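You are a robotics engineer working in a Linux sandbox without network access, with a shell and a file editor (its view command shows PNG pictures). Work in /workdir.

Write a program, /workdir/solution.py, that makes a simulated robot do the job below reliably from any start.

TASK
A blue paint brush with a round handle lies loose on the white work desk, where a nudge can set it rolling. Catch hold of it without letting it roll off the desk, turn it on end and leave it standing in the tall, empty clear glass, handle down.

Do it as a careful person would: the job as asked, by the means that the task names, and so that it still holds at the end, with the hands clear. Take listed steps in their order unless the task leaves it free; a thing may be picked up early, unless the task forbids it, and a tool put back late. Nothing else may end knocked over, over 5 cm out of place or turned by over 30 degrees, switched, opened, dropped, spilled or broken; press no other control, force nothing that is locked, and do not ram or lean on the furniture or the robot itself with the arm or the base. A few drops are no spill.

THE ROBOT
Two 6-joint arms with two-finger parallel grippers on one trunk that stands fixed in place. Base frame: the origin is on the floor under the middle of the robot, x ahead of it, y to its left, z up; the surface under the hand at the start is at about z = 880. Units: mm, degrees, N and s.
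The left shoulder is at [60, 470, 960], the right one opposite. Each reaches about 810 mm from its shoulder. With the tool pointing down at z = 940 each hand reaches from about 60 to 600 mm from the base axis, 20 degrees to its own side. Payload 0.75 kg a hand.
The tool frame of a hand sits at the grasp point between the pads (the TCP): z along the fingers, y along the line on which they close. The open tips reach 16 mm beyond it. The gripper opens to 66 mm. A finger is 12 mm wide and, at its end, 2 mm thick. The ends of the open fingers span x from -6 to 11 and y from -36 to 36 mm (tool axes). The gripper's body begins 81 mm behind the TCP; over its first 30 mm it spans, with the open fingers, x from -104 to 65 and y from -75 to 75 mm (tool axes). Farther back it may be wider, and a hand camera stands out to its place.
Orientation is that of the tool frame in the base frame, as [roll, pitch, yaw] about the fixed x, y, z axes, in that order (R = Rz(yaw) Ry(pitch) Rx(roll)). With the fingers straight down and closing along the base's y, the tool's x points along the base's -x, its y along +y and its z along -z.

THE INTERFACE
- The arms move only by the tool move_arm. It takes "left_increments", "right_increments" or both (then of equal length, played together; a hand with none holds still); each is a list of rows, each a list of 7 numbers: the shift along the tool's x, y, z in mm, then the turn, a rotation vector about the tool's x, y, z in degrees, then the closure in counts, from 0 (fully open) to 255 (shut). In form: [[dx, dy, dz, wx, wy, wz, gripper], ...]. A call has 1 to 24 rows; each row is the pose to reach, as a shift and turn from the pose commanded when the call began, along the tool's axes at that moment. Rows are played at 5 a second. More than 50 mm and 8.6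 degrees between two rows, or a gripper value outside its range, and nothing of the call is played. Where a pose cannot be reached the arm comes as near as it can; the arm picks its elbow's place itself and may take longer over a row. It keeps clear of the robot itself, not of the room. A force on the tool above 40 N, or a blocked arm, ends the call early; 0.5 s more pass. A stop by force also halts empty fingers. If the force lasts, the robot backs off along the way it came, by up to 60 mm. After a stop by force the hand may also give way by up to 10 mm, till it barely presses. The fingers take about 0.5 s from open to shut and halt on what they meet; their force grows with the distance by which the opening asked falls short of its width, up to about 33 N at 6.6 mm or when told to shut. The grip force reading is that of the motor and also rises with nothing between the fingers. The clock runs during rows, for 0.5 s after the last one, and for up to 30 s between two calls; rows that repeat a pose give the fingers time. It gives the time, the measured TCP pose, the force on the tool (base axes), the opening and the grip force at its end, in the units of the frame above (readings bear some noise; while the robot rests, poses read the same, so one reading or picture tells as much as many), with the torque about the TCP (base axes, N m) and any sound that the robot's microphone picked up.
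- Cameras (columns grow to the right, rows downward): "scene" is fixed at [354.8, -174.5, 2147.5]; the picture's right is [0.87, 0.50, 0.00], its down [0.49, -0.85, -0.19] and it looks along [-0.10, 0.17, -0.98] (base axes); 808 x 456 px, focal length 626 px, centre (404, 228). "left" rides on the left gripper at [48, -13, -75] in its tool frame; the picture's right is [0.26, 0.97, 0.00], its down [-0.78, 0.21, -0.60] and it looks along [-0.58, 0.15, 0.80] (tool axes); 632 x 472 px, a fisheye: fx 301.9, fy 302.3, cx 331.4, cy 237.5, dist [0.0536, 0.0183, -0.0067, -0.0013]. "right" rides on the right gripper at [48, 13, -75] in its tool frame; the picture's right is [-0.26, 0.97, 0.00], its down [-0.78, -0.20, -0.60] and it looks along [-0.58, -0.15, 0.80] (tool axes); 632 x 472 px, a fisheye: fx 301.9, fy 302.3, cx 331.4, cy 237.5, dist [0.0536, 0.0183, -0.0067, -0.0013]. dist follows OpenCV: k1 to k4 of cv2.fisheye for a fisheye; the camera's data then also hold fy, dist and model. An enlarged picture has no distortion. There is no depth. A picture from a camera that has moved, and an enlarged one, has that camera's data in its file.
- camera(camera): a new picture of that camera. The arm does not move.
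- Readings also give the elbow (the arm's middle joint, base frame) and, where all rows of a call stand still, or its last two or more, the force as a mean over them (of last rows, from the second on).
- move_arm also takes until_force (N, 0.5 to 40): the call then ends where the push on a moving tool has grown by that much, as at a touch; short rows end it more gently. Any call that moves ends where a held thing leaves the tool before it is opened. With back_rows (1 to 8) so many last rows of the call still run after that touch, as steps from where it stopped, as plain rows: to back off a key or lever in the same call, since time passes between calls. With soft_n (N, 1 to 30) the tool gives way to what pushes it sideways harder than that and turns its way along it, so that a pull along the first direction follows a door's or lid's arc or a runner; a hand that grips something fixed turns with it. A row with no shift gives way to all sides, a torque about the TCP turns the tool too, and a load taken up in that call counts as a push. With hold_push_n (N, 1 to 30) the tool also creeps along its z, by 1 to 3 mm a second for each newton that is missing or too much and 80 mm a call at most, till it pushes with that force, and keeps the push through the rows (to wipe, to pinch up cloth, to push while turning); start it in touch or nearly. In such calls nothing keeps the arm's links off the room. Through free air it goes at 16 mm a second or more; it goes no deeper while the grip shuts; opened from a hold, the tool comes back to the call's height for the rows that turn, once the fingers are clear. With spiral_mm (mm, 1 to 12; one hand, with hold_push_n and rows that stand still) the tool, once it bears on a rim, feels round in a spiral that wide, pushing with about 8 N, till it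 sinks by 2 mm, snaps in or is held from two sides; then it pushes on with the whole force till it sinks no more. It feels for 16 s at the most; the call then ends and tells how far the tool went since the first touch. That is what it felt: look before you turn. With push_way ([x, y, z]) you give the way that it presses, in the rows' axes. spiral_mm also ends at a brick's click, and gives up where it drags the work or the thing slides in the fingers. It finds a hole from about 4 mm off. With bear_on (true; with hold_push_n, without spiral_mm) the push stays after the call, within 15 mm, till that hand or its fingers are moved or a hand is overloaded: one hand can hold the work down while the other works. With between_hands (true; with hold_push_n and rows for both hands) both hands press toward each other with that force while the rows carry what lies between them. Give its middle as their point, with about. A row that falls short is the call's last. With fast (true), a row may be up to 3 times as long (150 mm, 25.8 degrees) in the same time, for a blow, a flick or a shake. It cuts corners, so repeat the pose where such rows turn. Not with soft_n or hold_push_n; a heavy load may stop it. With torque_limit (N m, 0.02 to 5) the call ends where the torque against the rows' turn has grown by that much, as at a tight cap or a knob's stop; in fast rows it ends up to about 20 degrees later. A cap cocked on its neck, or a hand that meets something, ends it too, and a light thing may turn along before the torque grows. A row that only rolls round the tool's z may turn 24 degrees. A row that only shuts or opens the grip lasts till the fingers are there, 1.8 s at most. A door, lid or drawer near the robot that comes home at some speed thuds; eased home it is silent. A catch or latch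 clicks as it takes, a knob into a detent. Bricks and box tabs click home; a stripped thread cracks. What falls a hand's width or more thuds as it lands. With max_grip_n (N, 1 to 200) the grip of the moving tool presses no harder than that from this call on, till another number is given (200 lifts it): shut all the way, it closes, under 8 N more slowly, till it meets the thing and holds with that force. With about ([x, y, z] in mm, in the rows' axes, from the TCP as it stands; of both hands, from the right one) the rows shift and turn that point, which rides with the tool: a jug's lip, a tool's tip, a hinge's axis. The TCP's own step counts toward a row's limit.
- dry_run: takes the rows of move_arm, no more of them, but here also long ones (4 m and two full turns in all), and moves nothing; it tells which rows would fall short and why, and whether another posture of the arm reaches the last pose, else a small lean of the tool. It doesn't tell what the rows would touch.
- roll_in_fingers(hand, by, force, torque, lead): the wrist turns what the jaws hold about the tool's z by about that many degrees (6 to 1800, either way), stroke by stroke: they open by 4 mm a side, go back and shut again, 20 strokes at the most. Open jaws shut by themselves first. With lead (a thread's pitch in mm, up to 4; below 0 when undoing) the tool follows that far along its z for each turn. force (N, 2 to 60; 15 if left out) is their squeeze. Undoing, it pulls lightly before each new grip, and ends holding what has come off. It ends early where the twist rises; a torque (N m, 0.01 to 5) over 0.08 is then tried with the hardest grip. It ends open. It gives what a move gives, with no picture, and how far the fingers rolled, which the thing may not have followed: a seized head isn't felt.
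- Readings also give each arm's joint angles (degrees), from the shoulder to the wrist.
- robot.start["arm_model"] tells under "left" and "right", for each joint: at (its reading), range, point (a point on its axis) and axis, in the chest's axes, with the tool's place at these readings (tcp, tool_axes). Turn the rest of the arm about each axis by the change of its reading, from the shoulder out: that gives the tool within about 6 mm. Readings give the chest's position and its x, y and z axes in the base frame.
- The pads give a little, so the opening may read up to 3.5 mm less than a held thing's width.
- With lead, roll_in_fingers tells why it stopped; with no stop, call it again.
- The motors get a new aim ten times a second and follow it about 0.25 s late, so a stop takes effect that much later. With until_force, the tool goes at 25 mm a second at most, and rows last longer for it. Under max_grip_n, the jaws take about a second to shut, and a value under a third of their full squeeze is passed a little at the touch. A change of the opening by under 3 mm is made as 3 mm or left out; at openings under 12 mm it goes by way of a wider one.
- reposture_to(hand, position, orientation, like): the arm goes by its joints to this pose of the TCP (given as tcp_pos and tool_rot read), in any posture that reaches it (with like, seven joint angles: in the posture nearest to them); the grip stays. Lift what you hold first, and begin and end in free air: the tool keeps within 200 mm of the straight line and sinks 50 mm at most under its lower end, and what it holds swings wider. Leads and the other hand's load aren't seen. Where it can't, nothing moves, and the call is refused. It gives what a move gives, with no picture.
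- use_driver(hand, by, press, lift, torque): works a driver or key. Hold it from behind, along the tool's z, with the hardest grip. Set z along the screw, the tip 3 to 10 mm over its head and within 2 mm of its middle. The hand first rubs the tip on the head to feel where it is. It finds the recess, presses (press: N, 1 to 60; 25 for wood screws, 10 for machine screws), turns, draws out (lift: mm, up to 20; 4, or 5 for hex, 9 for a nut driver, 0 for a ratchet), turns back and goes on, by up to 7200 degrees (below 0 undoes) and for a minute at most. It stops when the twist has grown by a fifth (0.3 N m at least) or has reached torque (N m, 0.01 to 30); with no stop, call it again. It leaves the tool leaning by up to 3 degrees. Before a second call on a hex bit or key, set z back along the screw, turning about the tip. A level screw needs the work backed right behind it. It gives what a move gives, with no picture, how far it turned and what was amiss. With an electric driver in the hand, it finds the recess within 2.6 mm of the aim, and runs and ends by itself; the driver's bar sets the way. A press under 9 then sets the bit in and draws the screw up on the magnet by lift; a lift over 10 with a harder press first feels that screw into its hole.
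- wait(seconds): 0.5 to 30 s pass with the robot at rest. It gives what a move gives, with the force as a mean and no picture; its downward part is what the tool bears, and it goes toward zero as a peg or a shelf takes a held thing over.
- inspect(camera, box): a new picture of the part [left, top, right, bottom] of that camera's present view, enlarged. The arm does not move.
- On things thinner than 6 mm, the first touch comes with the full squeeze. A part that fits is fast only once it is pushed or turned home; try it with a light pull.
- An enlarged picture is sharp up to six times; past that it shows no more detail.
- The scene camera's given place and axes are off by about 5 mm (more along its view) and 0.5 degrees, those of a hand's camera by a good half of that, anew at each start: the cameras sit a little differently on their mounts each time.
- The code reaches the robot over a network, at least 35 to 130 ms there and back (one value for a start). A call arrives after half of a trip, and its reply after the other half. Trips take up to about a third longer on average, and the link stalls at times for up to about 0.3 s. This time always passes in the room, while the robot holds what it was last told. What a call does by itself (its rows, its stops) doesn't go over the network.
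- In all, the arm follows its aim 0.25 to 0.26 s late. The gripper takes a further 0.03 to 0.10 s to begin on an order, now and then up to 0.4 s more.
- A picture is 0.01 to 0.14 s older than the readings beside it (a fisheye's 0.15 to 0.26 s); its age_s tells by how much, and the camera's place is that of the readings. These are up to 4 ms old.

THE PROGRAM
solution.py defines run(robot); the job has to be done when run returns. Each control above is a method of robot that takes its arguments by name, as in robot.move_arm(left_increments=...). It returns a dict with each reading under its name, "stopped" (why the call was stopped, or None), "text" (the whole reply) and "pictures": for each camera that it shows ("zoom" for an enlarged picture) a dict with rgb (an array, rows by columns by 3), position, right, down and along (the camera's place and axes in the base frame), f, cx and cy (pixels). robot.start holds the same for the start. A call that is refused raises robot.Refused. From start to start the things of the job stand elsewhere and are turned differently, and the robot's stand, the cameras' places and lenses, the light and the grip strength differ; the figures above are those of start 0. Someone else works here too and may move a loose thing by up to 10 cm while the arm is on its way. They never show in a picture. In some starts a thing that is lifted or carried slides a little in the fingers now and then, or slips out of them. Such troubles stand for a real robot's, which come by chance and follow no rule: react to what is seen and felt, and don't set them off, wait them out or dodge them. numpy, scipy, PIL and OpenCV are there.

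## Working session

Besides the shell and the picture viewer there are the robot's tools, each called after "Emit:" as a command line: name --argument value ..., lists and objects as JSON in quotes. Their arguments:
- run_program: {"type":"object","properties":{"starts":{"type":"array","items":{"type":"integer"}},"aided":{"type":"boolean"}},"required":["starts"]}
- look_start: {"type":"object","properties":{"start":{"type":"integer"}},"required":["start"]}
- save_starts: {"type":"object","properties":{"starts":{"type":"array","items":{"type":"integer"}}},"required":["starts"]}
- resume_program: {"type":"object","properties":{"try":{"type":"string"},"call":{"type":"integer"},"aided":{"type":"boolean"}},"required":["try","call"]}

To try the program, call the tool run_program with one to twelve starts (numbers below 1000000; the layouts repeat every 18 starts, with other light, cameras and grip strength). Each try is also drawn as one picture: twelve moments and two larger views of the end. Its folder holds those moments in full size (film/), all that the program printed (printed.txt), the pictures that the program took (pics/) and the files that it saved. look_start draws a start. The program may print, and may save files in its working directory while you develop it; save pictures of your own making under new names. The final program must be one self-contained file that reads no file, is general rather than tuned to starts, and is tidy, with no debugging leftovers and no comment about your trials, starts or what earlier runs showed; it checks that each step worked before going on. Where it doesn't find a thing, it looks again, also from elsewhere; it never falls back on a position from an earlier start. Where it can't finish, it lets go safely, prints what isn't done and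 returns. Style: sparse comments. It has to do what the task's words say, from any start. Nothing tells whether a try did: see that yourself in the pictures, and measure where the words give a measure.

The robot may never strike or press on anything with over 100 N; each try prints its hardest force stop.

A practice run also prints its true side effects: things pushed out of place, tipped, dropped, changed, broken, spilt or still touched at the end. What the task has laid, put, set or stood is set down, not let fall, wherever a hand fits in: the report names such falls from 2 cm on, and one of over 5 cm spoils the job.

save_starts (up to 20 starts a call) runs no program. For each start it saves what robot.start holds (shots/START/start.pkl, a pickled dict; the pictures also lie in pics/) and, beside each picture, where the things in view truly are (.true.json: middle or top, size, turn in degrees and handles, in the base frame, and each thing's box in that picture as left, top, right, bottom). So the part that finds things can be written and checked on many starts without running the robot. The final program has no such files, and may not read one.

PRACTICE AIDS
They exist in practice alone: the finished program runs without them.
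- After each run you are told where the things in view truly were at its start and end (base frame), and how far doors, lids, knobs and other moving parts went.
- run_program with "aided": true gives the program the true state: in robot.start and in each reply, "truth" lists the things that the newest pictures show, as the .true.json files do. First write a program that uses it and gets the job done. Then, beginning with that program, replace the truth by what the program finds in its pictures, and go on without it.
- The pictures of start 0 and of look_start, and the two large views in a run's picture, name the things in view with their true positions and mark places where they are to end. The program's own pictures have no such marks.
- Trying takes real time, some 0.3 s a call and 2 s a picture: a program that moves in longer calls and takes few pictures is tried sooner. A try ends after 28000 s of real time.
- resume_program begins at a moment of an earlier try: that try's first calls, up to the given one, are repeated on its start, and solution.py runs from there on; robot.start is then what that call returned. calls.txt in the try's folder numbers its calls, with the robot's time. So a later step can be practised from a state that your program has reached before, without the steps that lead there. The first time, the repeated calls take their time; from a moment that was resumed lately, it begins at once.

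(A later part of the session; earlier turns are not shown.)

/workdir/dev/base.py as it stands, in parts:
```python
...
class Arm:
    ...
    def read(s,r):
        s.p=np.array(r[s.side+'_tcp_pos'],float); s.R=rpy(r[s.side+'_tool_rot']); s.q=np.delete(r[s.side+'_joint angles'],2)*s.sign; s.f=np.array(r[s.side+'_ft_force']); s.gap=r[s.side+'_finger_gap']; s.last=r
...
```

View /workdir/pics/a.png

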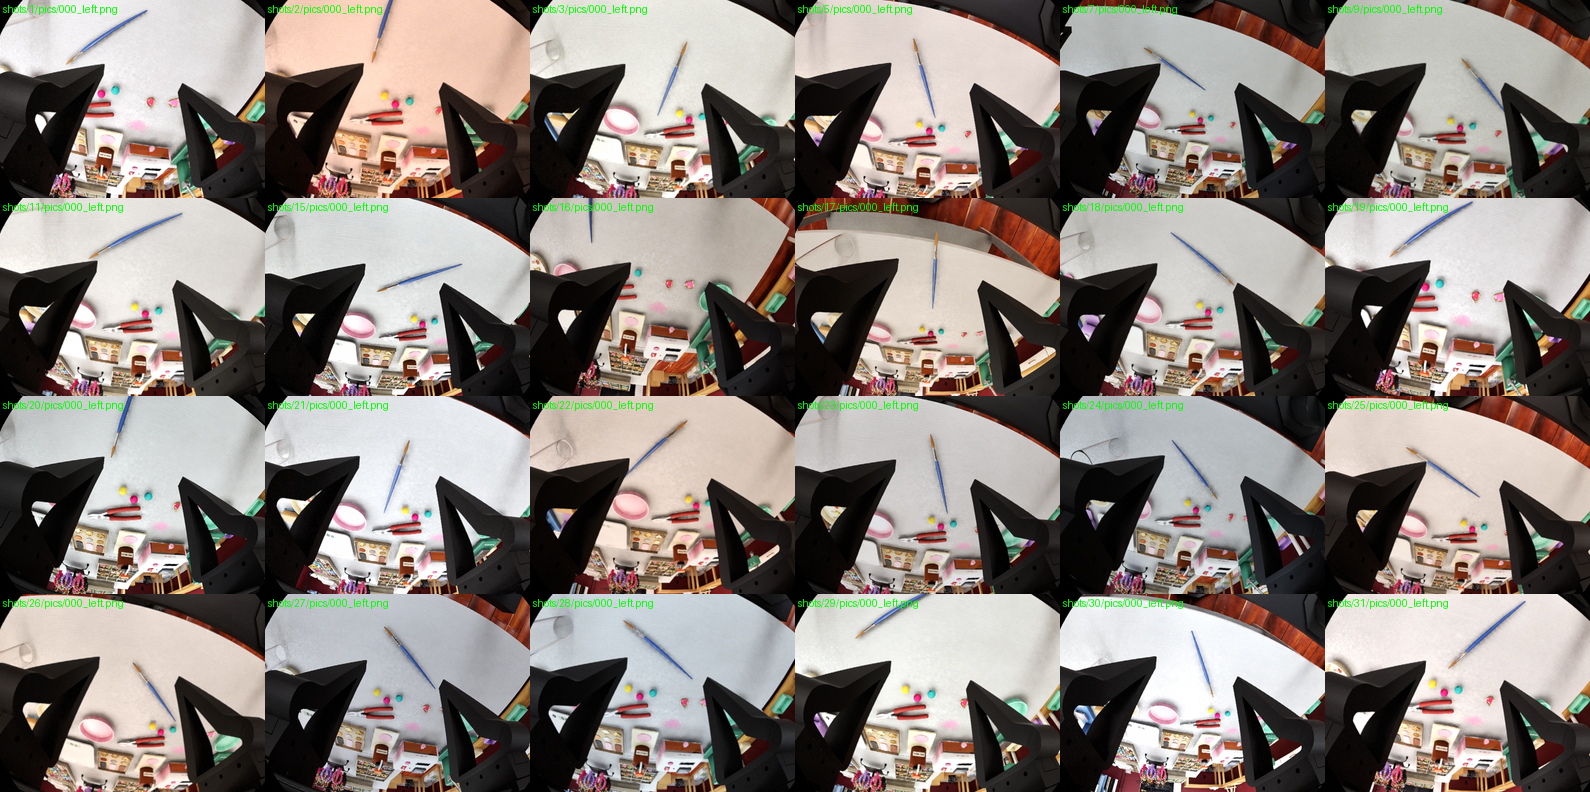

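```bash
mkdir -p /workdir/dev/parts; cd /workdir; cat > dev/parts/10_head.py <<'EOF'
"""Pick up the blue paint brush and stand it, handle down, in the tall glass."""
import itertools
from collections import namedtuple

import cv2
import numpy as np
from scipy.optimize import least_squares
from scipy.spatial.transform import Rotation

X, Y, Z = np.eye(3)
DESK = 880.0
GLASS_RADIUS, RIM_RADIUS, GLASS_HEIGHT, GLASS_DEPTH = 32.0, 30.5, 150.0, 136.0
RIM = DESK + GLASS_HEIGHT
HANDLE, FERRULE, BRISTLES, BRUSH_RADIUS = 167.0, 30.0, 28.0, 4.5

# end: the handle's free end; axis: unit vector from there toward the bristles.
Brush = namedtuple("Brush", "end axis")


class Trouble(Exception):
    pass


def norm(v):
    return float(np.linalg.norm(v))


def unit(v):
    return np.asarray(v, float) / norm(v)


def flat(v):
    return np.asarray(v, float) * [1, 1, 0]


def turn(axis, degrees):
    return Rotation.from_rotvec(unit(axis) * np.radians(degrees)).as_matrix()


def angle_between(a, b):
    return float(np.degrees(Rotation.from_matrix(a.T @ b).magnitude()))


def heading(degrees):
    return np.array([np.cos(np.radians(degrees)), np.sin(np.radians(degrees)), 0.0])


def azimuth(v):
    return float(np.degrees(np.arctan2(v[1], v[0])))


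def frame(z, x):
    z = unit(z)
    x = unit(x - z * np.dot(x, z))
    return np.column_stack([x, np.cross(z, x), z])

EOF
cat > dev/parts/20_vision.py <<'EOF'

# ---------------------------------------------------------------- seeing

def project(pic, points):
    v = points - pic["position"]
    x, y, z = v @ pic["right"], v @ pic["down"], v @ pic["along"]
    if pic.get("model") == "fisheye":
        r = np.maximum(np.hypot(x, y), 1e-6)
        t = np.minimum(np.arctan2(r, z), 1.4)
        gain = t * np.polyval([*pic["dist"][::-1], 1.0], t * t) / r
    else:
        gain = 1 / np.maximum(z, 1e-3)
    return pic["cx"] + pic["f"] * x * gain, pic["cy"] + pic.get("fy", pic["f"]) * y * gain


def disc(diameter):
    size = int(diameter) | 1
    return cv2.getStructuringElement(cv2.MORPH_ELLIPSE, (size, size))


class Patch:
    """A picture laid onto a plane of the room, one pixel to the millimetre, the desk made white."""

    def __init__(self, pic, centre, half, across=X, along=Y):
        self.centre, self.half, self.axes = np.asarray(centre, float), int(half), np.array([across, along])
        grid = np.arange(2 * self.half + 1)
        u, v = project(pic, self.place(np.stack(np.meshgrid(grid, grid), -1)))
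        rows, columns = pic["rgb"].shape[:2]
        self.seen = (u >= 1) & (u <= columns - 2) & (v >= 1) & (v <= rows - 2)
        u, v = (np.clip(a, -9, 9999).astype(np.float32) for a in (u, v))
        rgb = cv2.remap(pic["rgb"].astype(np.float32), u, v, cv2.INTER_LINEAR, borderMode=cv2.BORDER_REPLICATE)
        self.rgb = rgb / self.white(rgb[self.seen]) * self.seen[..., None]

    @staticmethod
    def white(pixels):
        if len(pixels) < 100:
            return np.full(3, 255.0)
        level = pixels.min(1)
        low, high = np.percentile(level, [75, 96])
        return np.maximum(np.median(pixels[(level >= low) & (level <= high)], 0), 40)

    def place(self, pixels):
        return self.centre + (np.asarray(pixels, float) - self.half) @ self.axes

    def sample(self, image, points):
        pixels = np.round((points - self.centre) @ self.axes.T + self.half).astype(int)
        pixels = np.clip(pixels, 0, 2 * self.half)
        return image[pixels[..., 1], pixels[..., 0]]

    def blue(self):
        r, g, b = np.moveaxis(self.rgb, -1, 0)
        return (b - r > 0.07 + 0.2 * b) & (b - g > 0.03 + 0.12 * b) & (g - r > -0.02)

    def brown(self):
        r, g, b = np.moveaxis(self.rgb, -1, 0)
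        return (r - b > 0.08 + 0.2 * r) & (r > g) & (g - b > 0.2 * (r - b))

    def bare_desk(self):
        high, low = self.rgb.max(-1), self.rgb.min(-1)
        return (low > 0.42) & (high - low < 0.17 * high)


def blue_rods(patch):
    """Thin straight blue things, as pairs of end points on the patch's plane."""
    mask = patch.blue().astype(np.uint8)
    wide = cv2.morphologyEx(cv2.morphologyEx(mask, cv2.MORPH_CLOSE, disc(3)), cv2.MORPH_OPEN, disc(17))
    mask[cv2.dilate(wide, disc(9)) > 0] = 0
    count, labels = cv2.connectedComponents(cv2.dilate(mask, disc(3)))
    pixels = np.argwhere(mask)[:, ::-1].astype(float)
    owner = labels[mask > 0]
    sizes = np.bincount(owner, minlength=count)
    rods, used = [], np.zeros(len(pixels), bool)
    for label in np.argsort(-sizes)[:12]:
        part = owner == label
        if sizes[label] < 60 or used[part].mean() > 0.5:
            continue
        for _ in range(4):
            middle = pixels[part].mean(0)
            way, side = np.linalg.svd(pixels[part] - middle, full_matrices=False)[2]
            t = (pixels - middle) @ way
            near = np.abs((pixels - middle) @ side) < 7
            steps = np.sort(t[near])
            runs = np.split(steps, np.flatnonzero(np.diff(steps) > 12) + 1)
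            run = max(runs, key=len)
            if len(run) < 30:
                break
            part = near & (t >= run[0]) & (t <= run[-1])
        else:
            used |= part
            length = run[-1] - run[0]
            if length > 45 and 2 < part.sum() / length < 12:
                rods.append((patch.place(middle + way * run[1]), patch.place(middle + way * run[-2])))
    return rods


def lying_brush(pic, centre, half):
    """The brush on the desk. Its bristles tell the ends apart and fix the ferrule's place."""
    patch = Patch(pic, flat(centre) + Z * (DESK + BRUSH_RADIUS), half)
    brown, blue = patch.brown(), patch.blue()
    best, best_score = None, 0.0
    for rod in blue_rods(patch):
        length = norm(rod[1] - rod[0])
        if not 55 < length < 1.3 * HANDLE:
            continue
        for tail, neck in (rod, rod[::-1]):
            axis = unit(neck - tail)
            side = np.cross(Z, axis)

            def strip(image, start, stop, half_width):
                points = (neck + np.arange(start, stop)[:, None, None] * axis
                          + np.arange(-half_width, half_width + 1)[:, None] * side)
                return patch.sample(image, points)

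            tuft = strip(brown, FERRULE - 4, FERRULE + BRISTLES - 4, 4).any(1).mean()
            coloured_ferrule = strip(brown, 3, FERRULE - 8, 2).mean()
            thick = strip(blue, -40, -10, 7).sum(1).mean()
            thin = strip(blue, 10 - length, 40 - length, 7).sum(1).mean()
            whole = abs(length / HANDLE - 1) < 0.2
            score = tuft * (1 - coloured_ferrule) + (np.clip(1.5 * (thick - thin) / max(thick, 1), -0.8, 0.8) if whole else 0)
            score *= min(1.0, 0.5 + length / (2 * HANDLE))
            if thick > 4.5 and score > max(best_score, 0.35):
                best, best_score = Brush(neck - axis * HANDLE, axis), score
    return best


def rim_outline(pic, centre, half):
    """The glass's rim, a thin dark ring: (share of it that shows, its points on the rim's plane)."""
    patch = Patch(pic, flat(centre) + Z * RIM, half)
    grey = cv2.GaussianBlur(patch.rgb.max(-1), (0, 0), 0.6)
    around = cv2.morphologyEx(grey, cv2.MORPH_CLOSE, disc(7))
    dark = (around - grey) / (around + 0.15)
    line = np.clip((dark - 0.06) / 0.12, 0, 1)
    loose = cv2.dilate(line, disc(5))
    offsets = np.hypot(*np.meshgrid(np.arange(-46, 47), np.arange(-46, 47)))

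    def ring(image, radius):
        kernel = (np.abs(offsets - radius) < 0.8).astype(np.float32)
        return cv2.filter2D(image, -1, kernel / kernel.sum(), borderType=cv2.BORDER_CONSTANT)

    votes = np.max([ring(loose, RIM_RADIUS * k) for k in (0.9, 1.0, 1.1)], 0) - 0.7 * ring(loose, RIM_RADIUS + 11)
    phi = np.linspace(0, 2 * np.pi, 72, endpoint=False)
    spokes = np.column_stack([np.cos(phi), np.sin(phi)])
    basis = np.column_stack([np.ones(72), spokes, np.cos(2 * phi), np.sin(2 * phi)])
    radii = np.arange(RIM_RADIUS - 10, RIM_RADIUS + 10, 0.25)
    picks = (np.random.default_rng(0).integers(0, 15, (400, 5)) + np.arange(5) * 14
             + np.arange(400)[:, None]) % 72
    best = (0.0, None)
    for _ in range(8):
        _, top, _, peak = cv2.minMaxLoc(votes)
        if top < 0.15:
            break
        cv2.circle(votes, peak, 12, -1.0, -1)
        grid = (peak + spokes[:, None] * radii[:, None]).astype(np.float32)
        profile = cv2.remap(dark, grid[..., 0], grid[..., 1], cv2.INTER_CUBIC)
        found, strong = radii[profile.argmax(1)], profile.max(1) > 0.1
        shapes = np.einsum("nij,nj->ni", np.linalg.pinv(basis[picks]), found[picks])
        sound = (np.abs(shapes[:, 0] / RIM_RADIUS - 1) < 0.17) & (np.hypot(*shapes[:, 3:].T) < 3.5)
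        hits = (np.abs(shapes @ basis.T - found) < 1.0) & strong & sound[:, None]
        good = hits[hits.sum(1).argmax()]
        if good.sum() < 20:
            continue
        good = (np.abs(basis @ np.linalg.lstsq(basis[good], found[good], rcond=None)[0] - found) < 1.0) & strong
        if good.mean() > best[0]:
            best = (float(good.mean()), patch.place(peak + spokes[good] * found[good, None]))
    return best


def circle_centre(points):
    a = np.column_stack([2 * points[:, :2], np.ones(len(points))])
    x, y, c = np.linalg.lstsq(a, (points[:, :2] ** 2).sum(1), rcond=None)[0]
    return np.array([x, y, RIM]), float(np.sqrt(c + x * x + y * y))

EOF
cat > dev/t_vis.py <<'EOF'
import pickle,json,time,sys
exec(open('dev/parts/10_head.py').read()+open('dev/parts/20_vision.py').read())
np.set_printoptions(suppress=True,precision=1)
for k in range(36):
    S=pickle.load(open(f'shots/{k}/start.pkl','rb'));T={}
    for c in ['scene','left','right']:
        for t in json.load(open(f'shots/{k}/pics/000_{c}.true.json'))['things']: T[t['name']]=t
    b=T['art brush']; g=np.array(T['jar of brushes']['top']); u=heading(b['yaw']); neck=np.array(b['centre'])+u*54.5
    s=f'{k:2d}'
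    t0=time.time()
    for c in ['scene','left']:
        r=lying_brush(S['pictures'][c],[400,50,0],500)
        s+=f' | {c} '+('none' if r is None else f'{(r.end+r.axis*167-neck)[:2]} {(azimuth(r.axis)-b["yaw"]+180)%360-180:.0f}').ljust(18)
    t1=time.time()
    for c in ['scene','right']:
        sh,pts=rim_outline(S['pictures'][c],[400,0,0],450)
        if pts is None: s+=' | rim none'
        else:
            cc,rad=circle_centre(pts); s+=f' | rim {sh:.2f} {(cc-g)[:2]} r{rad:.1f}'.ljust(34)
    print(s, f'{t1-t0:.1f} {time.time()-t1:.1f}')
EOF
python3 dev/t_vis.py
```

```text
 0 | scene [-10.9  -3.5] 0    | left [ 8.2 -1. ] -2     | rim 1.00 [-7.9  0.2] r30.7      | rim 0.68 [-5.1  9.5] r29.9      0.5 0.7
 1 | scene [-6.8  2.3] -0     | left [-5.9 15.1] 0      | rim 0.83 [-5.2  2.1] r30.6      | rim 0.58 [-14.3  13.6] r28.0    0.3 0.7
 2 | scene [-5.4  9. ] 1      | left [-10.4  -6.6] -1   | rim 1.00 [-0.6  7.8] r30.7      | rim 0.99 [-15.8   3.3] r28.4    0.3 0.7
 3 | scene [-7.9  4.4] -1     | left [1.2 4.8] 3        | rim 1.00 [-5.8  2.1] r31.0      | rim 0.86 [-1.5 -3.4] r30.8      0.3 0.7
 4 | scene [-2.9 -0. ] 0      | left [-20.   -5.7] -1   | rim 1.00 [-2.5  2.1] r30.6      | rim 0.89 [-5.8 14.1] r31.6      0.3 0.7
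 5 | scene [-6.1  0.3] -1     | left [ 8.8 -1.7] 0      | rim 1.00 [-9.2  1. ] r30.4      | rim 0.53 [7.2 1.5] r29.1        0.3 0.7
 6 | scene [-2.6  0.6] 1      | left [  5.7 -12.9] -6   | rim 0.90 [-2.1  1.3] r30.8      | rim 1.00 [ 0.2 -6.2] r30.6      0.3 0.7
 7 | scene [5.7 1.6] 0        | left [-0.  20.3] -0     | rim 0.96 [ 3.  -1.5] r31.2      | rim 0.56 [-6.3 -5.9] r29.2      0.3 0.7
 8 | scene [13.2 10.7] -0     | left [28.3 23.8] -1     | rim 1.00 [9.4 5.6] r30.8        | rim 0.36 [132.6 178.6] r24.7    0.4 0.7
 9 | scene [13.5 18.5] -1     | left [8.8 8.2] -2       | rim 1.00 [-0.4 -0.7] r31.0      | rim 0.51 [9.  4.1] r32.8        0.3 0.7
10 | scene [ 5.6 -9.2] -0     | left [ 2.8 -2. ] 1      | rim 0.89 [  2.9 -12.5] r31.1    | rim 0.74 [ 1.9 -1. ] r31.6      0.3 0.7
11 | scene [ 3.2 -7.7] 0      | left [-2.1  8.1] 3      | rim 0.89 [ 3.2 -9.4] r30.9      | rim 0.85 [ 6.2 -0.2] r28.7      0.3 0.7
12 | scene [-2.4  2.9] -0     | left [-32.8  -5.1] -0   | rim 1.00 [-3.   4.3] r30.8      | rim 0.62 [ 2.9 -4.4] r32.0      0.3 0.7
13 | scene [7.8 8.4] -0       | left [-24.    1.5] -3   | rim 0.43 [ 9.9 10.8] r29.5      | rim 0.99 [ 2.5 14.3] r29.1      0.3 0.7
14 | scene [ 0.6 13.7] 0      | left [-3.6 19.8] 1      | rim 1.00 [-1.5 10.6] r30.7      | rim none 0.3 0.7
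15 | scene [ 0.4 -2.2] -0     | left [-8.8 -9.4] 2      | rim 0.94 [-1.8 -0.6] r30.7      | rim 1.00 [-5.6  0. ] r30.2      0.3 0.7
16 | scene [2.5 7.1] 1        | left none               | rim 1.00 [-2.   6.7] r31.0      | rim 0.67 [-5.8 15.1] r33.9      0.3 0.7
17 | scene [-6.1  6.3] -0     | left [-23.7  11.2] 3    | rim 0.53 [-7.5  2.4] r31.1      | rim 0.82 [10.3 10.3] r32.7      0.3 0.7
18 | scene none               | left [ 9.6 -2.2] -2     | rim 1.00 [-10.   -1.5] r31.0    | rim 0.93 [-7.7  7.1] r29.2      0.4 0.7
19 | scene [-11.9   6.1] 0    | left [-7.7 16.3] 0      | rim 1.00 [-9.   6.8] r30.6      | rim 0.47 [-9.9  8.1] r32.2      0.3 0.6
20 | scene [-5.4  5.2] -0     | left [-12.4  -0. ] -1   | rim 0.81 [-4.3  5.7] r30.6      | rim 0.93 [-9.5  4.8] r28.7      0.3 0.7
21 | scene [-7.8 -5. ] -1     | left [1.  3.8] 3        | rim 1.00 [-9.2 -5.9] r31.0      | rim 0.99 [-5.1 -2.4] r29.3      0.3 0.7
22 | scene [0.3 4.2] -0       | left [-20.1  -5.9] -1   | rim 1.00 [-0. -1.] r31.5        | rim 0.75 [ 7.1 11.3] r32.6      0.3 0.7
23 | scene [ 6.4 -7. ] 0      | left [10.8  2.3] 1      | rim 0.53 [ 5.8 -3.5] r31.0      | rim 0.56 [4.1 5. ] r29.5        0.3 0.7
24 | scene [-1.   1.5] 0      | left [13.8 -8.9] -5     | rim 1.00 [-0.2  1.1] r31.2      | rim 0.93 [-2.2 -8. ] r28.8      0.3 0.7
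25 | scene [-2.4 -3.4] -0     | left [ 1.7 17.5] -1     | rim 1.00 [-2.8 -3.2] r30.6      | rim 0.51 [-9.2 -2.9] r29.3      0.3 0.7
26 | scene [6.8 9.8] -0       | left [22.2 19.6] -1     | rim 0.62 [-1.4  0.1] r30.7      | rim 1.00 [-5.1 -1.9] r29.9      0.4 0.7
27 | scene [-13.4   2.1] -1   | left [ 6.  10.5] -3     | rim 1.00 [-14.6  -0.6] r30.7    | rim 0.56 [3.  5.8] r32.1        0.3 0.7
28 | scene [-1.6 11.7] -0     | left [ 3.9 -5.7] 2      | rim 0.75 [-2.9  9.3] r30.4      | rim 1.00 [-1.1  2.4] r31.6      0.3 0.7
29 | scene [6.7 4.9] 0        | left [4.7 3.8] 3        | rim 1.00 [6.2 3.4] r30.5        | rim 0.74 [ 5.8 -2.1] r28.5      0.3 0.7
30 | scene [-9.6  4.6] -0     | left [-33.7  -7.3] -1   | rim 1.00 [-8.4  5.5] r30.6      | rim 0.92 [-0.8 -2.1] r31.1      0.4 0.8
31 | scene [-0.6  3.7] 0      | left [-14.2   4.5] -2   | rim 0.69 [-1.6  3. ] r30.8      | rim 1.00 [ 7.8 12.6] r30.0      0.3 0.7
32 | scene [-2.6  9.7] 0      | left [-2.2 16.9] 1      | rim 1.00 [-4.9  9.4] r30.6      | rim none 0.4 0.7
33 | scene none               | left [ -7.7 -10. ] 2    | rim 0.49 [469.3 251.9] r29.9    | rim 1.00 [-5.7  1.7] r30.5      0.3 0.6
34 | scene [2.4 3.8] 0        | left [ -8.9 -10.5] 2    | rim 1.00 [-1.6  2.8] r30.9      | rim none 0.2 0.6
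35 | scene [-3.2 -4.1] 0      | left [-25.3   4. ] 3    | rim 0.99 [-5.4 -3.2] r31.0      | rim 0.88 [10.7  5.7] r32.8      0.4 0.6
```

```bash
cd /workdir; python3 - <<'EOF'
import json
for k in range(18):
    T={}
    for c in ['scene','left','right']:
        for t in json.load(open(f'shots/{k}/pics/000_{c}.true.json'))['things']: T[t['name']]=t
    print(k,[(n[:9],T[n].get('centre'),T[n].get('yaw')) for n in ['pink pick dish','cream sorting dish'] if n in T])
EOF
cat > dev/parts/30_arm.py <<'EOF'

# ---------------------------------------------------------------- moving

Pose = namedtuple("Pose", "point axes")
JOINT_LIMITS = np.array([[-172, 172], [-100, 67], [28, 172], [-172, 172], [8, 123], [-172, 172]])
TIP = 16.0
OPEN, STRADDLE, CAGE = 66.0, 38.0, 18.0


def box_points(*spans):
    lines = [np.linspace(a, b, int(np.ceil((b - a) / 22)) + 1) for a, b in spans]
    return np.array(list(itertools.product(*lines)))


# Fingers, rail, camera, side box and wrist, in the tool frame.
HAND = np.vstack([box_points((-8, 8), (-22, 22), (0, TIP)), box_points((-20, 20), (-42, 42), (-30, -30)),
                  box_points((-27, 27), (-47, 47), (-60, -60)), box_points((-40, 28), (-77, 77), (-112, -78)),
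                  box_points((40, 67), (-27, 27), (-98, -68)), box_points((-117, -55), (-27, 27), (-145, -93)),
                  box_points((-40, 25), (-38, 38), (-200, -134))])


def raised(pose, height):
    return Pose(pose.point + Z * height, pose.axes)


def to_base(pose, brush):
    return Brush(pose.point + pose.axes @ brush.end, pose.axes @ brush.axis)


def to_tool(pose, brush):
    return Brush(pose.axes.T @ (brush.end - pose.point), pose.axes.T @ brush.axis)


def brush_points(brush):
    return brush.end + np.linspace(0, HANDLE + FERRULE + BRISTLES, 16)[:, None] * brush.axis


def hand_points(pose):
    return pose.point + HAND @ pose.axes.T


def glass_clearance(points, glass):
    beside = np.linalg.norm(points[:, :2] - glass[:2], axis=1) - GLASS_RADIUS
    return float(np.hypot(np.maximum(beside, 0), np.maximum(points[:, 2] - RIM, 0)).min())


def gap_between(a, b):
    return float(cKDTree(a).query(b)[0].min())


class Arm:
    def __init__(self, robot, side, on_reply):
        self.robot, self.side, self.on_reply = robot, side, on_reply
        self.outward = 1 if side == "left" else -1
        self.signs = np.array([-self.outward, 1, 1, -self.outward, 1, -self.outward])
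        model = robot.start["arm_model"][side]
        shoulder, elbow, wrist = np.array(model["point"])[[1, 3, 5]]
        self.shoulder = shoulder + robot.start["chest position"]
        self.upper, self.fore, self.hand = norm(elbow - shoulder), norm(wrist - elbow), norm(model["tcp"] - wrist)
        self.read(robot.start)
        upper = elbow - shoulder
        self.crook = np.degrees(np.arctan2(upper @ heading(self.joints[0]), upper[2])) - self.joints[1]
        self.opening, self.held = OPEN, None

        camera = robot.start["pictures"][side]
        self.camera_place = self.pose.axes.T @ (camera["position"] - self.pose.point)
        self.camera_along = self.pose.axes.T @ camera["along"]

    def read(self, reply):
        self.pose = Pose(np.array(reply[self.side + "_tcp_pos"]),
                         Rotation.from_euler("xyz", reply[self.side + "_tool_rot"], degrees=True).as_matrix())
        self.joints = np.delete(reply[self.side + "_joint angles"], 2) * self.signs
        self.gap = reply[self.side + "_finger_gap"]

    def elbow_at(self, q):
        return self.shoulder + turn(Z, q[0]) @ turn(Y, q[1] + self.crook) @ Z * self.upper

    def pose_at(self, q):
        forearm = turn(Z, q[0]) @ turn(Y, q[1] + q[2] - 90)
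        axes = forearm @ Rotation.from_euler("XYX", q[3:], degrees=True).as_matrix() @ turn(Y, 90)
        return Pose(self.elbow_at(q) + forearm[:, 0] * self.fore + axes[:, 2] * self.hand, axes)

    def joints_for(self, pose):
        wrist = pose.point - pose.axes[:, 2] * self.hand - self.shoulder
        span = norm(wrist)
        if not 60 < span < self.upper + self.fore:
            return None
        rise = np.degrees(np.arcsin(wrist[2] / span))
        at_shoulder, at_wrist = (np.degrees(np.arccos((a * a + span * span - b * b) / (2 * a * span)))
                                 for a, b in ((self.upper, self.fore), (self.fore, self.upper)))
        swing, lift, slope = azimuth(wrist), 90 - rise - at_shoulder - self.crook, rise - at_wrist
        hand = (turn(Z, swing) @ turn(Y, -slope)).T @ pose.axes @ turn(Y, -90)
        return np.array([swing, lift, 90 - lift - slope, *Rotation.from_matrix(hand).as_euler("XYX", degrees=True)])

    def slack(self, *poses):
        """Degrees left to the nearest joint limit over these poses; below zero where out of reach."""
        least = 90.0
        for pose in poses:
            q = self.joints_for(pose)
            if q is None:
                return -90.0
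            least = min(least, (q - JOINT_LIMITS[:, 0]).min(), (JOINT_LIMITS[:, 1] - q).min())
        return least

    def points_at(self, q):
        pose = self.pose_at(q)
        parts = [hand_points(pose), np.linspace(pose.point - pose.axes[:, 2] * self.hand, self.elbow_at(q), 12)]
        if self.held:
            parts.append(brush_points(to_base(pose, self.held)))
        return np.vstack(parts)

    def aiming(self, target, bearing, elevation, distance):
        """The pose from which this hand's camera looks down at the target."""
        sight = turn(Z, bearing) @ turn(Y, elevation) @ X
        axes = frame(sight, -Z) @ frame(self.camera_along, X).T
        return Pose(target - sight * distance - axes @ self.camera_place, axes)

    def play(self, poses, **options):
        """Go through the poses, the first being the present one. Tells why it stopped early, if so."""
        closure = float(np.clip(255 * (1 - self.opening / OPEN), 0, 255))
        for first in range(0, len(poses) - 1, 24):
            base = poses[first]
            rows = [[*map(float, base.axes.T @ (pose.point - base.point)),
                     *map(float, Rotation.from_matrix(base.axes.T @ pose.axes).as_rotvec(degrees=True)), closure]
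                    for pose in poses[first + 1:first + 25]]
            reply = self.robot.move_arm(**{self.side + "_increments": rows}, **options)
            self.on_reply(reply)
            if reply["stopped"]:
                return reply["stopped"]
        return None

    def line(self, goal, step=25.0, **options):
        start = self.pose
        spin = Rotation.from_matrix(start.axes.T @ goal.axes).as_rotvec()
        count = int(max(norm(goal.point - start.point) / step, np.degrees(norm(spin)) / 6)) + 1
        return self.play([Pose(start.point + (goal.point - start.point) * k,
                               start.axes @ Rotation.from_rotvec(spin * k).as_matrix())
                          for k in np.linspace(0, 1, count + 1)], **options)

    def settle(self, goal, within):
        """The soft joints stop short of their aim: go on until the readings agree with it."""
        for _ in range(3):
            if norm(goal.point - self.pose.point) < within and angle_between(goal.axes, self.pose.axes) < 2:
                break
            stopped = self.line(goal, 15)
            if stopped:
                return stopped
        return None

    def joint_path(self, start, goal):
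        count = int(np.abs(goal - start).max() / 7) + 1
        while True:
            path = np.linspace(start, goal, count + 1)
            poses = [self.pose_at(q) for q in path]
            if all(norm(a.point - b.point) < 32 and angle_between(a.axes, b.axes) < 7.5
                   for a, b in zip(poses, poses[1:])):
                return path
            count = int(count * 1.2) + 1

    def fingers(self, opening, rows=2, **options):
        self.opening = opening
        return self.play([self.pose] * (rows + 1), **options)

EOF
sed -i 's/^from scipy.spatial.transform import Rotation/from scipy.spatial import cKDTree\nfrom scipy.spatial.transform import Rotation/; s/32.0, 30.5, 150.0/32.0, 30.7, 150.0/' dev/parts/10_head.py
cat > dev/parts/25_measure.py <<'EOF'

def registered(pic, outline, glass):
    """The picture with its camera's pose corrected so that the rim falls on the glass."""
    rays = outline - pic["position"]

    def corrected(x):
        return Rotation.from_rotvec(np.radians(x[:3])).as_matrix(), pic["position"] + x[3:]

    def misfit(x):
        spin, position = corrected(x)
        turned = rays @ spin.T
        hits = position + turned * ((RIM - position[2]) / turned[:, 2:])
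        off = np.linalg.norm(hits[:, :2] - glass[:2], axis=1) - RIM_RADIUS
        return np.concatenate([off / 0.6, x[:3] / 4, x[3:] / 15])

    shift = glass - circle_centre(outline)[0]
    spin, position = corrected(least_squares(misfit, np.concatenate([np.zeros(3), shift])).x)
    return dict(pic, position=position, **{key: spin @ pic[key] for key in ("right", "down", "along")})


def upright_rod(pic, expected):
    """The handle near where it is expected: (camera, ray to its lower end, ray to its upper end)."""
    middle = expected.end + expected.axis * HANDLE / 2
    across = unit(np.cross(expected.axis, middle - pic["position"]))
    patch = Patch(pic, middle, 170, across, expected.axis)
    best, least = None, np.inf
    for rod in blue_rods(patch):
        low, high = sorted(rod, key=lambda point: point @ expected.axis)
        length = norm(high - low)
        off = abs(((low + high) / 2 - middle) @ across)
        if length < 1.5 * HANDLE and unit(high - low) @ expected.axis > 0.75 and off < 90 and off - length < least:
            best, least = (pic["position"], unit(low - pic["position"]), unit(high - pic["position"])), off - length
    return best


def triangulate(sightings, expected):
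    """The brush that fits the sightings best, and by how many millimetres it misses them."""
    tilts = frame(expected.axis, X + Y)[:, :2]

    def brush_for(x):
        return Brush(expected.end + x[:3], unit(expected.axis + tilts @ x[3:]))

    def misses(x):
        brush, out = brush_for(x), []
        for camera, low, high in sightings:
            out += [*np.cross(brush.end - camera, low), (brush.end - camera) @ unit(np.cross(high, brush.axis))]
        return np.array(out)

    x = least_squares(lambda x: np.concatenate([misses(x), x[:3] / 30, x[3:] / 0.2]), np.zeros(5)).x
    return brush_for(x), float(np.abs(misses(x)).max())

EOF
cat > dev/parts/40_plan.py <<'EOF'

# ---------------------------------------------------------------- planning

# at: distance from the handle's end. facing: +1 with the hand's camera on the handle's side.
# lean: the hand's tilt away from its camera. final: whether this hold serves for the glass.
Grasp = namedtuple("Grasp", "arm at facing lean skew final")
Entry = namedtuple("Entry", "bearing tilt")
HOVER_HEIGHTS = (130.0, 55.0, 16.0)
FLOOR = RIM - GLASS_DEPTH
FREE_STRIP = 600.0


def pinch_point(grasp):
    lean = np.radians(grasp.lean)
    return Z * (TIP - (BRUSH_RADIUS - 6 * abs(np.sin(lean))) / np.cos(lean))


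def grasp_pose(brush, grasp):
    """The fingertips on the desk, one on each side of the brush."""
    camera_side = turn(Z, grasp.skew) @ brush.axis * -grasp.facing
    lean = np.radians(grasp.lean)
    axes = frame(camera_side * np.sin(lean) - Z * np.cos(lean), camera_side)
    return Pose(brush.end + brush.axis * grasp.at - axes @ pinch_point(grasp), axes)


def hold_for(grasp, at):
    lean = np.radians(grasp.lean)
    axis = -grasp.facing * (X * np.cos(lean) + Z * np.sin(lean))
    return Brush(pinch_point(grasp) - axis * at, axis)


def entry_pose(held, entry, glass, depth, short=0.0):
    """The hand's pose with the handle's end that deep under the rim; it straightens on the way down."""
    way = heading(entry.bearing)
    inside = max(depth, 0.0)
    slope = np.tan(np.radians(entry.tilt * max(1 - inside / GLASS_DEPTH, 0)))
    axes = frame(Z - way * slope, way) @ frame(held.axis, Z).T
    end = glass - Z * depth + way * (slope * inside / 2 - short)
    return Pose(end - axes @ held.end, axes)


ENTRY_STAGES = ((-45.0, 75.0), (-22.0, 0.0), (25.0, 0.0), (75.0, 0.0), (GLASS_DEPTH - 14, 0.0))


def entry_poses(held, entry, glass):
    return [entry_pose(held, entry, glass, *stage) for stage in ENTRY_STAGES + ((GLASS_DEPTH, 0), (GLASS_DEPTH, 80))]


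def plan_entry(arm, held, glass):
    radial = azimuth(glass - arm.shoulder)
    best, best_score = None, -np.inf
    for offset, tilt in itertools.product((0, 12, -12, 24, -24, 36, -36, 50, -50), (0, 8, 15, 22)):
        entry = Entry(radial + offset, tilt)
        cost = 0.3 * tilt + 0.05 * abs(entry.bearing + 90 * arm.outward)
        if 16 - cost <= best_score:
            continue
        poses = entry_poses(held, entry, glass)
        slack = arm.slack(*poses)
        if slack > 2 and min(slack, 16) - cost > best_score and hand_points(poses[-1])[:, 0].max() < FREE_STRIP + 50:
            best, best_score = entry, min(slack, 16) - cost
    return best


def footing(desk, brush, at):
    """Whether there is bare desk for a fingertip on each side of that place."""
    patch, bare = desk
    sides = np.concatenate([np.arange(11, 27, 2), -np.arange(11, 27, 2)])[:, None] * np.cross(Z, brush.axis)
    points = brush.end + (at + np.arange(-10, 11, 2))[:, None, None] * brush.axis + sides
    return patch.sample(bare, points).mean() > 0.93


def reaches(grasp, brush, glass):
    pose = grasp_pose(brush, grasp)
    return (grasp.arm.slack(pose, raised(pose, HOVER_HEIGHTS[1]), raised(pose, HOVER_HEIGHTS[0])) > 0
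            and glass_clearance(hand_points(pose), glass) > 22)


def final_grasps(arms, glass):
    for arm, lean in itertools.product(arms, (18, 10, 26, 0)):
        grasp = Grasp(arm, 158.0, 1, lean, 0, True)
        if plan_entry(arm, hold_for(grasp, grasp.at), glass):
            for at, skew in itertools.product((158.0, 164.0), (0, 6, -6, 12, -12)):
                yield grasp._replace(at=at, skew=skew)


def shifting_grasps(arms):
    for at, arm, lean, facing in itertools.product((120, 100, 140, 80, 160, 60, 40), arms, (0, 15, -15, 28), (1, -1)):
        yield Grasp(arm, float(at), facing, lean, 0, False)


def plan_grasp(arms, brush, glass, desk):
    for grasp in itertools.chain(final_grasps(arms, glass), shifting_grasps(arms)):
        if reaches(grasp, brush, glass) and footing(desk, brush, grasp.at):
            return grasp
    raise Trouble("no hand can get at the brush where it lies")


def plan_resting_place(arms, grasp, brush, glass, desk):
    """A bare spot near the brush from which a hand can take it to the glass; best square to the desk's edge."""
    patch, bare = desk
    room = cv2.distanceTransform(bare.astype(np.uint8), cv2.DIST_L2, 3)
    middle = brush.end + brush.axis * 112
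    spots = []
    for x, y, bearing in itertools.product(range(260, 481, 20), range(-300, 421, 30), range(0, 360, 30)):
        centre, axis = np.array([x, y, DESK + BRUSH_RADIUS]), heading(bearing)
        spot = Brush(centre - axis * 112, axis)
        points = brush_points(spot)
        free = patch.sample(room, points)
        if free.min() > 12 and free[5:13].min() > 45 and glass_clearance(points, glass) > 70:
            cost = norm(centre - middle) + 150 * abs(axis[1]) + 40 * (1 - axis @ brush.axis) - min(free[5:13].min(), 110)
            spots.append((cost, spot))
    finals = [final for final in final_grasps(arms, glass) if final.skew == 0]
    for _, spot in sorted(spots, key=lambda item: item[0]):
        if reaches(grasp, spot, glass):
            for final in finals:
                pose = grasp_pose(spot, final)
                if (final.arm.slack(pose, raised(pose, HOVER_HEIGHTS[0])) > 8
                        and glass_clearance(hand_points(pose), glass) > 50):
                    return spot
    raise Trouble("no room to lay the brush down for a better hold")


def plan_views(watcher, worker_points, entry, glass):
    """Poses from which the free hand's camera sees both the rim and the brush, the best pair first."""
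    views = []
    for bearing, elevation, distance in itertools.product(range(-180, 180, 15), (35, 45, 55), (270, 320, 380)):
        pose = watcher.aiming(glass + Z * 35, bearing, elevation, distance)
        slack = watcher.slack(pose)
        if slack < 2 or heading(bearing) @ heading(entry.bearing) > 0.5:
            continue
        points = hand_points(pose)
        if points[:, 0].max() > FREE_STRIP + 40 or gap_between(worker_points, points) < 70:
            continue
        sight = turn(Z, bearing) @ turn(Y, elevation) @ X
        behind = glass + sight * GLASS_HEIGHT / -sight[2]
        cost = 0.1 * abs(elevation - 45) + 0.02 * (distance - 270) + 0.04 * max(abs(behind[0] - 380) - 80, 0)
        views.append((cost + 0.2 * max(10 - slack, 0), sight, pose))
    ordered = []
    if len(views) > 1:
        pair = min(itertools.combinations(range(len(views)), 2), key=lambda pair: sum(views[i][0] for i in pair)
                   + 60 * max(views[pair[0]][1] @ views[pair[1]][1] - 0.76, 0) + 20 * max(0.6 - views[pair[0]][1] @ views[pair[1]][1], 0))
        ordered = [views[i] for i in pair]
        for view in sorted(views, key=lambda view: view[0]):
            if all(view[1] @ other[1] < 0.94 for other in ordered):
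                ordered.append(view)
    return [pose for _, _, pose in ordered[:5]]

EOF
cat > dev/t_plan.py <<'EOF'
import pickle,json,time,sys,glob,types
exec(''.join(open(f).read() for f in sorted(glob.glob('dev/parts/[1-4]*.py'))))
np.set_printoptions(suppress=True,precision=0,linewidth=200)
for k in range(18):
    S=pickle.load(open(f'shots/{k}/start.pkl','rb'));T={}
    for c in ['scene','left','right']:
        for t in json.load(open(f'shots/{k}/pics/000_{c}.true.json'))['things']: T[t['name']]=t
    b=T['art brush']; g=np.array(T['jar of brushes']['top']); g[2]=RIM; u=heading(b['yaw']); br=Brush(np.array(b['centre'])-u*112.5,u)
    rob=types.SimpleNamespace(start=S); arms=[Arm(rob,s,None) for s in ('left','right')]
    patch=Patch(S['pictures']['scene'],[400,0,DESK],600); xs=patch.place(np.stack(np.meshgrid(*[np.arange(1201)]*2),-1))[...,0]
    desk=(patch,(xs>195)&(xs<520))
    t0=time.time(); gr=plan_grasp(arms,br,g,desk); t1=time.time()
    s=f'{k} {gr.arm.side} {gr[1:]} q{gr.arm.joints_for(grasp_pose(br,gr))} clr {glass_clearance(hand_points(grasp_pose(br,gr)),g):.0f}'
    if not gr.final:
        br=plan_resting_place(arms,gr,br,g,desk); gr=plan_grasp(arms,br,g,desk); s+=f' -> {br.end+br.axis*112} {azimuth(br.axis):.0f} {gr.arm.side} {gr[1:]}'
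    t2=time.time()
    h=hold_for(gr,gr.at); e=plan_entry(gr.arm,h,g); P=entry_poses(h,e,g)
    s+=f' | entry {e.bearing:.0f} {e.tilt} slack {gr.arm.slack(*P):.0f} q5 {np.array([gr.arm.joints_for(p)[3] for p in P])[[0,1,-2]]}'
    w=[a for a in arms if a is not gr.arm][0]
    V=plan_views(w,np.vstack([gr.arm.points_at(gr.arm.joints_for(p)) for p in P]),e,g)
    si=[v.axes@w.camera_along for v in V]
    s+=f' views {[(round(azimuth(x)),round(np.degrees(np.arcsin(-x[2])))) for x in si]}'
    print(s,f'{t1-t0:.1f} {t2-t1:.1f} {time.time()-t2:.1f}')
EOF
python3 dev/t_plan.py
```

```text
0 [('pink pick', [570.0, 60.0, 891.0], -90.0), ('cream sor', [560.0, -100.0, 891.0], -90.0)]
1 [('pink pick', [570.0, 10.0, 891.0], -90.0), ('cream sor', [560.0, -150.0, 891.0], -90.0)]
2 [('pink pick', [570.0, 60.0, 891.0], -90.0), ('cream sor', [560.0, -100.0, 891.0], -90.0)]
3 [('pink pick', [570.0, 60.0, 891.0], -90.0), ('cream sor', [560.0, -100.0, 891.0], -90.0)]
4 [('pink pick', [570.0, 110.0, 891.0], -90.0), ('cream sor', [560.0, -50.0, 891.0], -90.0)]
5 [('pink pick', [570.0, -40.0, 891.0], -90.0), ('cream sor', [560.0, -200.0, 891.0], -90.0)]
6 [('pink pick', [570.0, 60.0, 891.0], -90.0), ('cream sor', [560.0, -100.0, 891.0], -90.0)]
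7 [('pink pick', [620.0, 60.0, 891.0], -90.0), ('cream sor', [610.0, -100.0, 891.0], -90.0)]
8 [('pink pick', [570.0, 10.0, 891.0], -90.0), ('cream sor', [560.0, -150.0, 891.0], -90.0)]
9 [('pink pick', [620.0, 110.0, 891.0], -90.0), ('cream sor', [610.0, -50.0, 891.0], -90.0)]
10 [('pink pick', [570.0, 10.0, 891.0], -90.0), ('cream sor', [560.0, -150.0, 891.0], -90.0)]
11 [('pink pick', [570.0, 10.0, 891.0], -90.0), ('cream sor', [560.0, -150.0, 891.0], -90.0)]
12 [('pink pick', [620.0, 60.0, 891.0], -90.0), ('cream sor', [610.0, -100.0, 891.0], -90.0)]
13 [('pink pick', [570.0, 10.0, 891.0], -90.0), ('cream sor', [560.0, -150.0, 891.0], -90.0)]
14 []
15 [('pink pick', [570.0, 10.0, 891.0], -90.0), ('cream sor', [560.0, -150.0, 891.0], -90.0)]
16 [('pink pick', [570.0, 110.0, 891.0], -90.0), ('cream sor', [560.0, -50.0, 891.0], -90.0)]
17 []
0 left (158.0, 1, 18, 0, True) q[-25.  13. 108. -21.  61. -81.] clr 322 | entry -87 8 slack 21 q5 [-68. -60. -71.] views [(30, 45), (90, 35), (60, 45), (0, 45)] 0.0 0.0 0.1
1 left (158.0, 1, 18, 0, True) q[-42.  40.  62.   2.  96.   5.] clr 43 | entry -95 0 slack 43 q5 [-68. -67. -87.] views [(30, 45), (90, 35), (60, 45)] 0.0 0.0 0.1
2 left (158.0, 1, 18, 0, True) q[-38.  25.  88. -10.  82. -32.] clr 198 | entry -85 8 slack 25 q5 [-70. -66. -78.] views [(30, 45), (90, 35), (60, 45), (0, 45)] 0.0 0.0 0.1
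3 left (158.0, 1, 18, 0, True) q[-48.  10. 111.  16.  46. 129.] clr 215 | entry -87 8 slack 25 q5 [-70. -65. -78.] views [(15, 45), (75, 45), (45, 45), (105, 35), (-15, 35)] 0.0 0.0 0.1
4 left (158.0, 1, 18, 0, True) q[-49.   8. 115.   7.  40. 160.] clr 184 | entry -82 0 slack 20 q5 [-53. -47. -81.] views [(30, 45), (90, 35), (60, 45), (0, 35)] 0.0 0.0 0.1
5 left (158.0, 1, 18, 0, True) q[-62.  24.  91.  20.  66.  84.] clr 151 | entry -99 0 slack 15 q5 [-52. -45. -79.] views [(0, 35), (60, 45), (30, 45), (90, 45), (120, 35)] 0.0 0.0 0.1
6 left (158.0, 1, 18, 0, True) q[-21.  20.  96. -19.  69. -68.] clr 202 | entry -92 0 slack 38 q5 [-65. -62. -84.] views [(30, 45), (90, 35), (60, 45), (0, 35)] 0.0 0.0 0.1
7 left (158.0, 1, 18, 0, True) q[-56.  37.  67.  15.  85.  56.] clr 44 | entry -73 0 slack 22 q5 [-54. -47. -82.] views [(15, 35), (60, 35)] 0.0 0.0 0.1
8 left (158.0, 1, 18, 0, True) q[-56.  28.  84.  18.  74.  69.] clr 184 | entry -91 15 slack 12 q5 [-81. -72. -57.] views [(0, 45), (60, 45), (30, 45), (90, 35)] 0.0 0.0 0.1
9 left (158.0, 1, 18, 0, True) q[-35.  10. 111.  21.  60.  79.] clr 258 | entry -75 8 slack 23 q5 [-68. -61. -72.] views [(15, 35), (75, 35), (45, 35)] 0.0 0.0 0.1
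10 left (158.0, 1, 18, 0, True) q[-50.  18. 100.  18.  70.  62.] clr 56 | entry -95 0 slack 41 q5 [-66. -64. -85.] views [(30, 45), (90, 35), (60, 45), (0, 35)] 0.0 0.0 0.1
11 left (158.0, 1, 18, 0, True) q[-53.  39.  65.   0.  95.   0.] clr 60 | entry -95 0 slack 27 q5 [-60. -58. -95.] views [(15, 35), (75, 45), (45, 45), (105, 45)] 0.0 0.0 0.1
12 left (158.0, 1, 18, 0, True) q[-31.  32.  76. -16.  80. -60.] clr 229 | entry -82 15 slack 23 q5 [-83. -77. -64.] views [(30, 45), (90, 35), (60, 45), (0, 45)] 0.0 0.0 0.1
13 left (158.0, 1, 18, 0, True) q[-34.  26.  86.  -1.  86.  -4.] clr 314 | entry -97 0 slack 17 q5 [-53. -46. -80.] views [(0, 45), (60, 45), (30, 45), (90, 45), (120, 35)] 0.0 0.0 0.1
14 left (158.0, 1, 18, 0, True) q[-42.   7. 116.  19.  64.  64.] clr 112 | entry -85 0 slack 27 q5 [-61. -59. -96.] views [(30, 45), (90, 35), (60, 45)] 0.0 0.0 0.1
15 left (158.0, 1, 10, 0, True) q[-48.  37.  66.   2.  87.   9.] clr 193 | entry -95 8 slack 25 q5 [-86. -81. -94.] views [(0, 45), (60, 45), (30, 45), (90, 35), (-30, 35)] 0.0 0.0 0.1
16 left (120.0, -1, 15, 0, False) q[-41.  18.  99. -11.  74. -42.] clr 34 -> [380. 240. 884.] 180 left (158.0, 1, 18, 0, True) | entry -86 0 slack 32 q5 [-64. -62. -97.] views [(30, 35), (90, 35), (60, 35)] 0.1 0.2 0.0
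17 left (158.0, 1, 18, 0, True) q[-59.  18.  99.  20.  57. 102.] clr 102 | entry -88 0 slack 25 q5 [-56. -51. -87.] views [(30, 45), (90, 35), (60, 45), (0, 35)] 0.0 0.0 0.1
```

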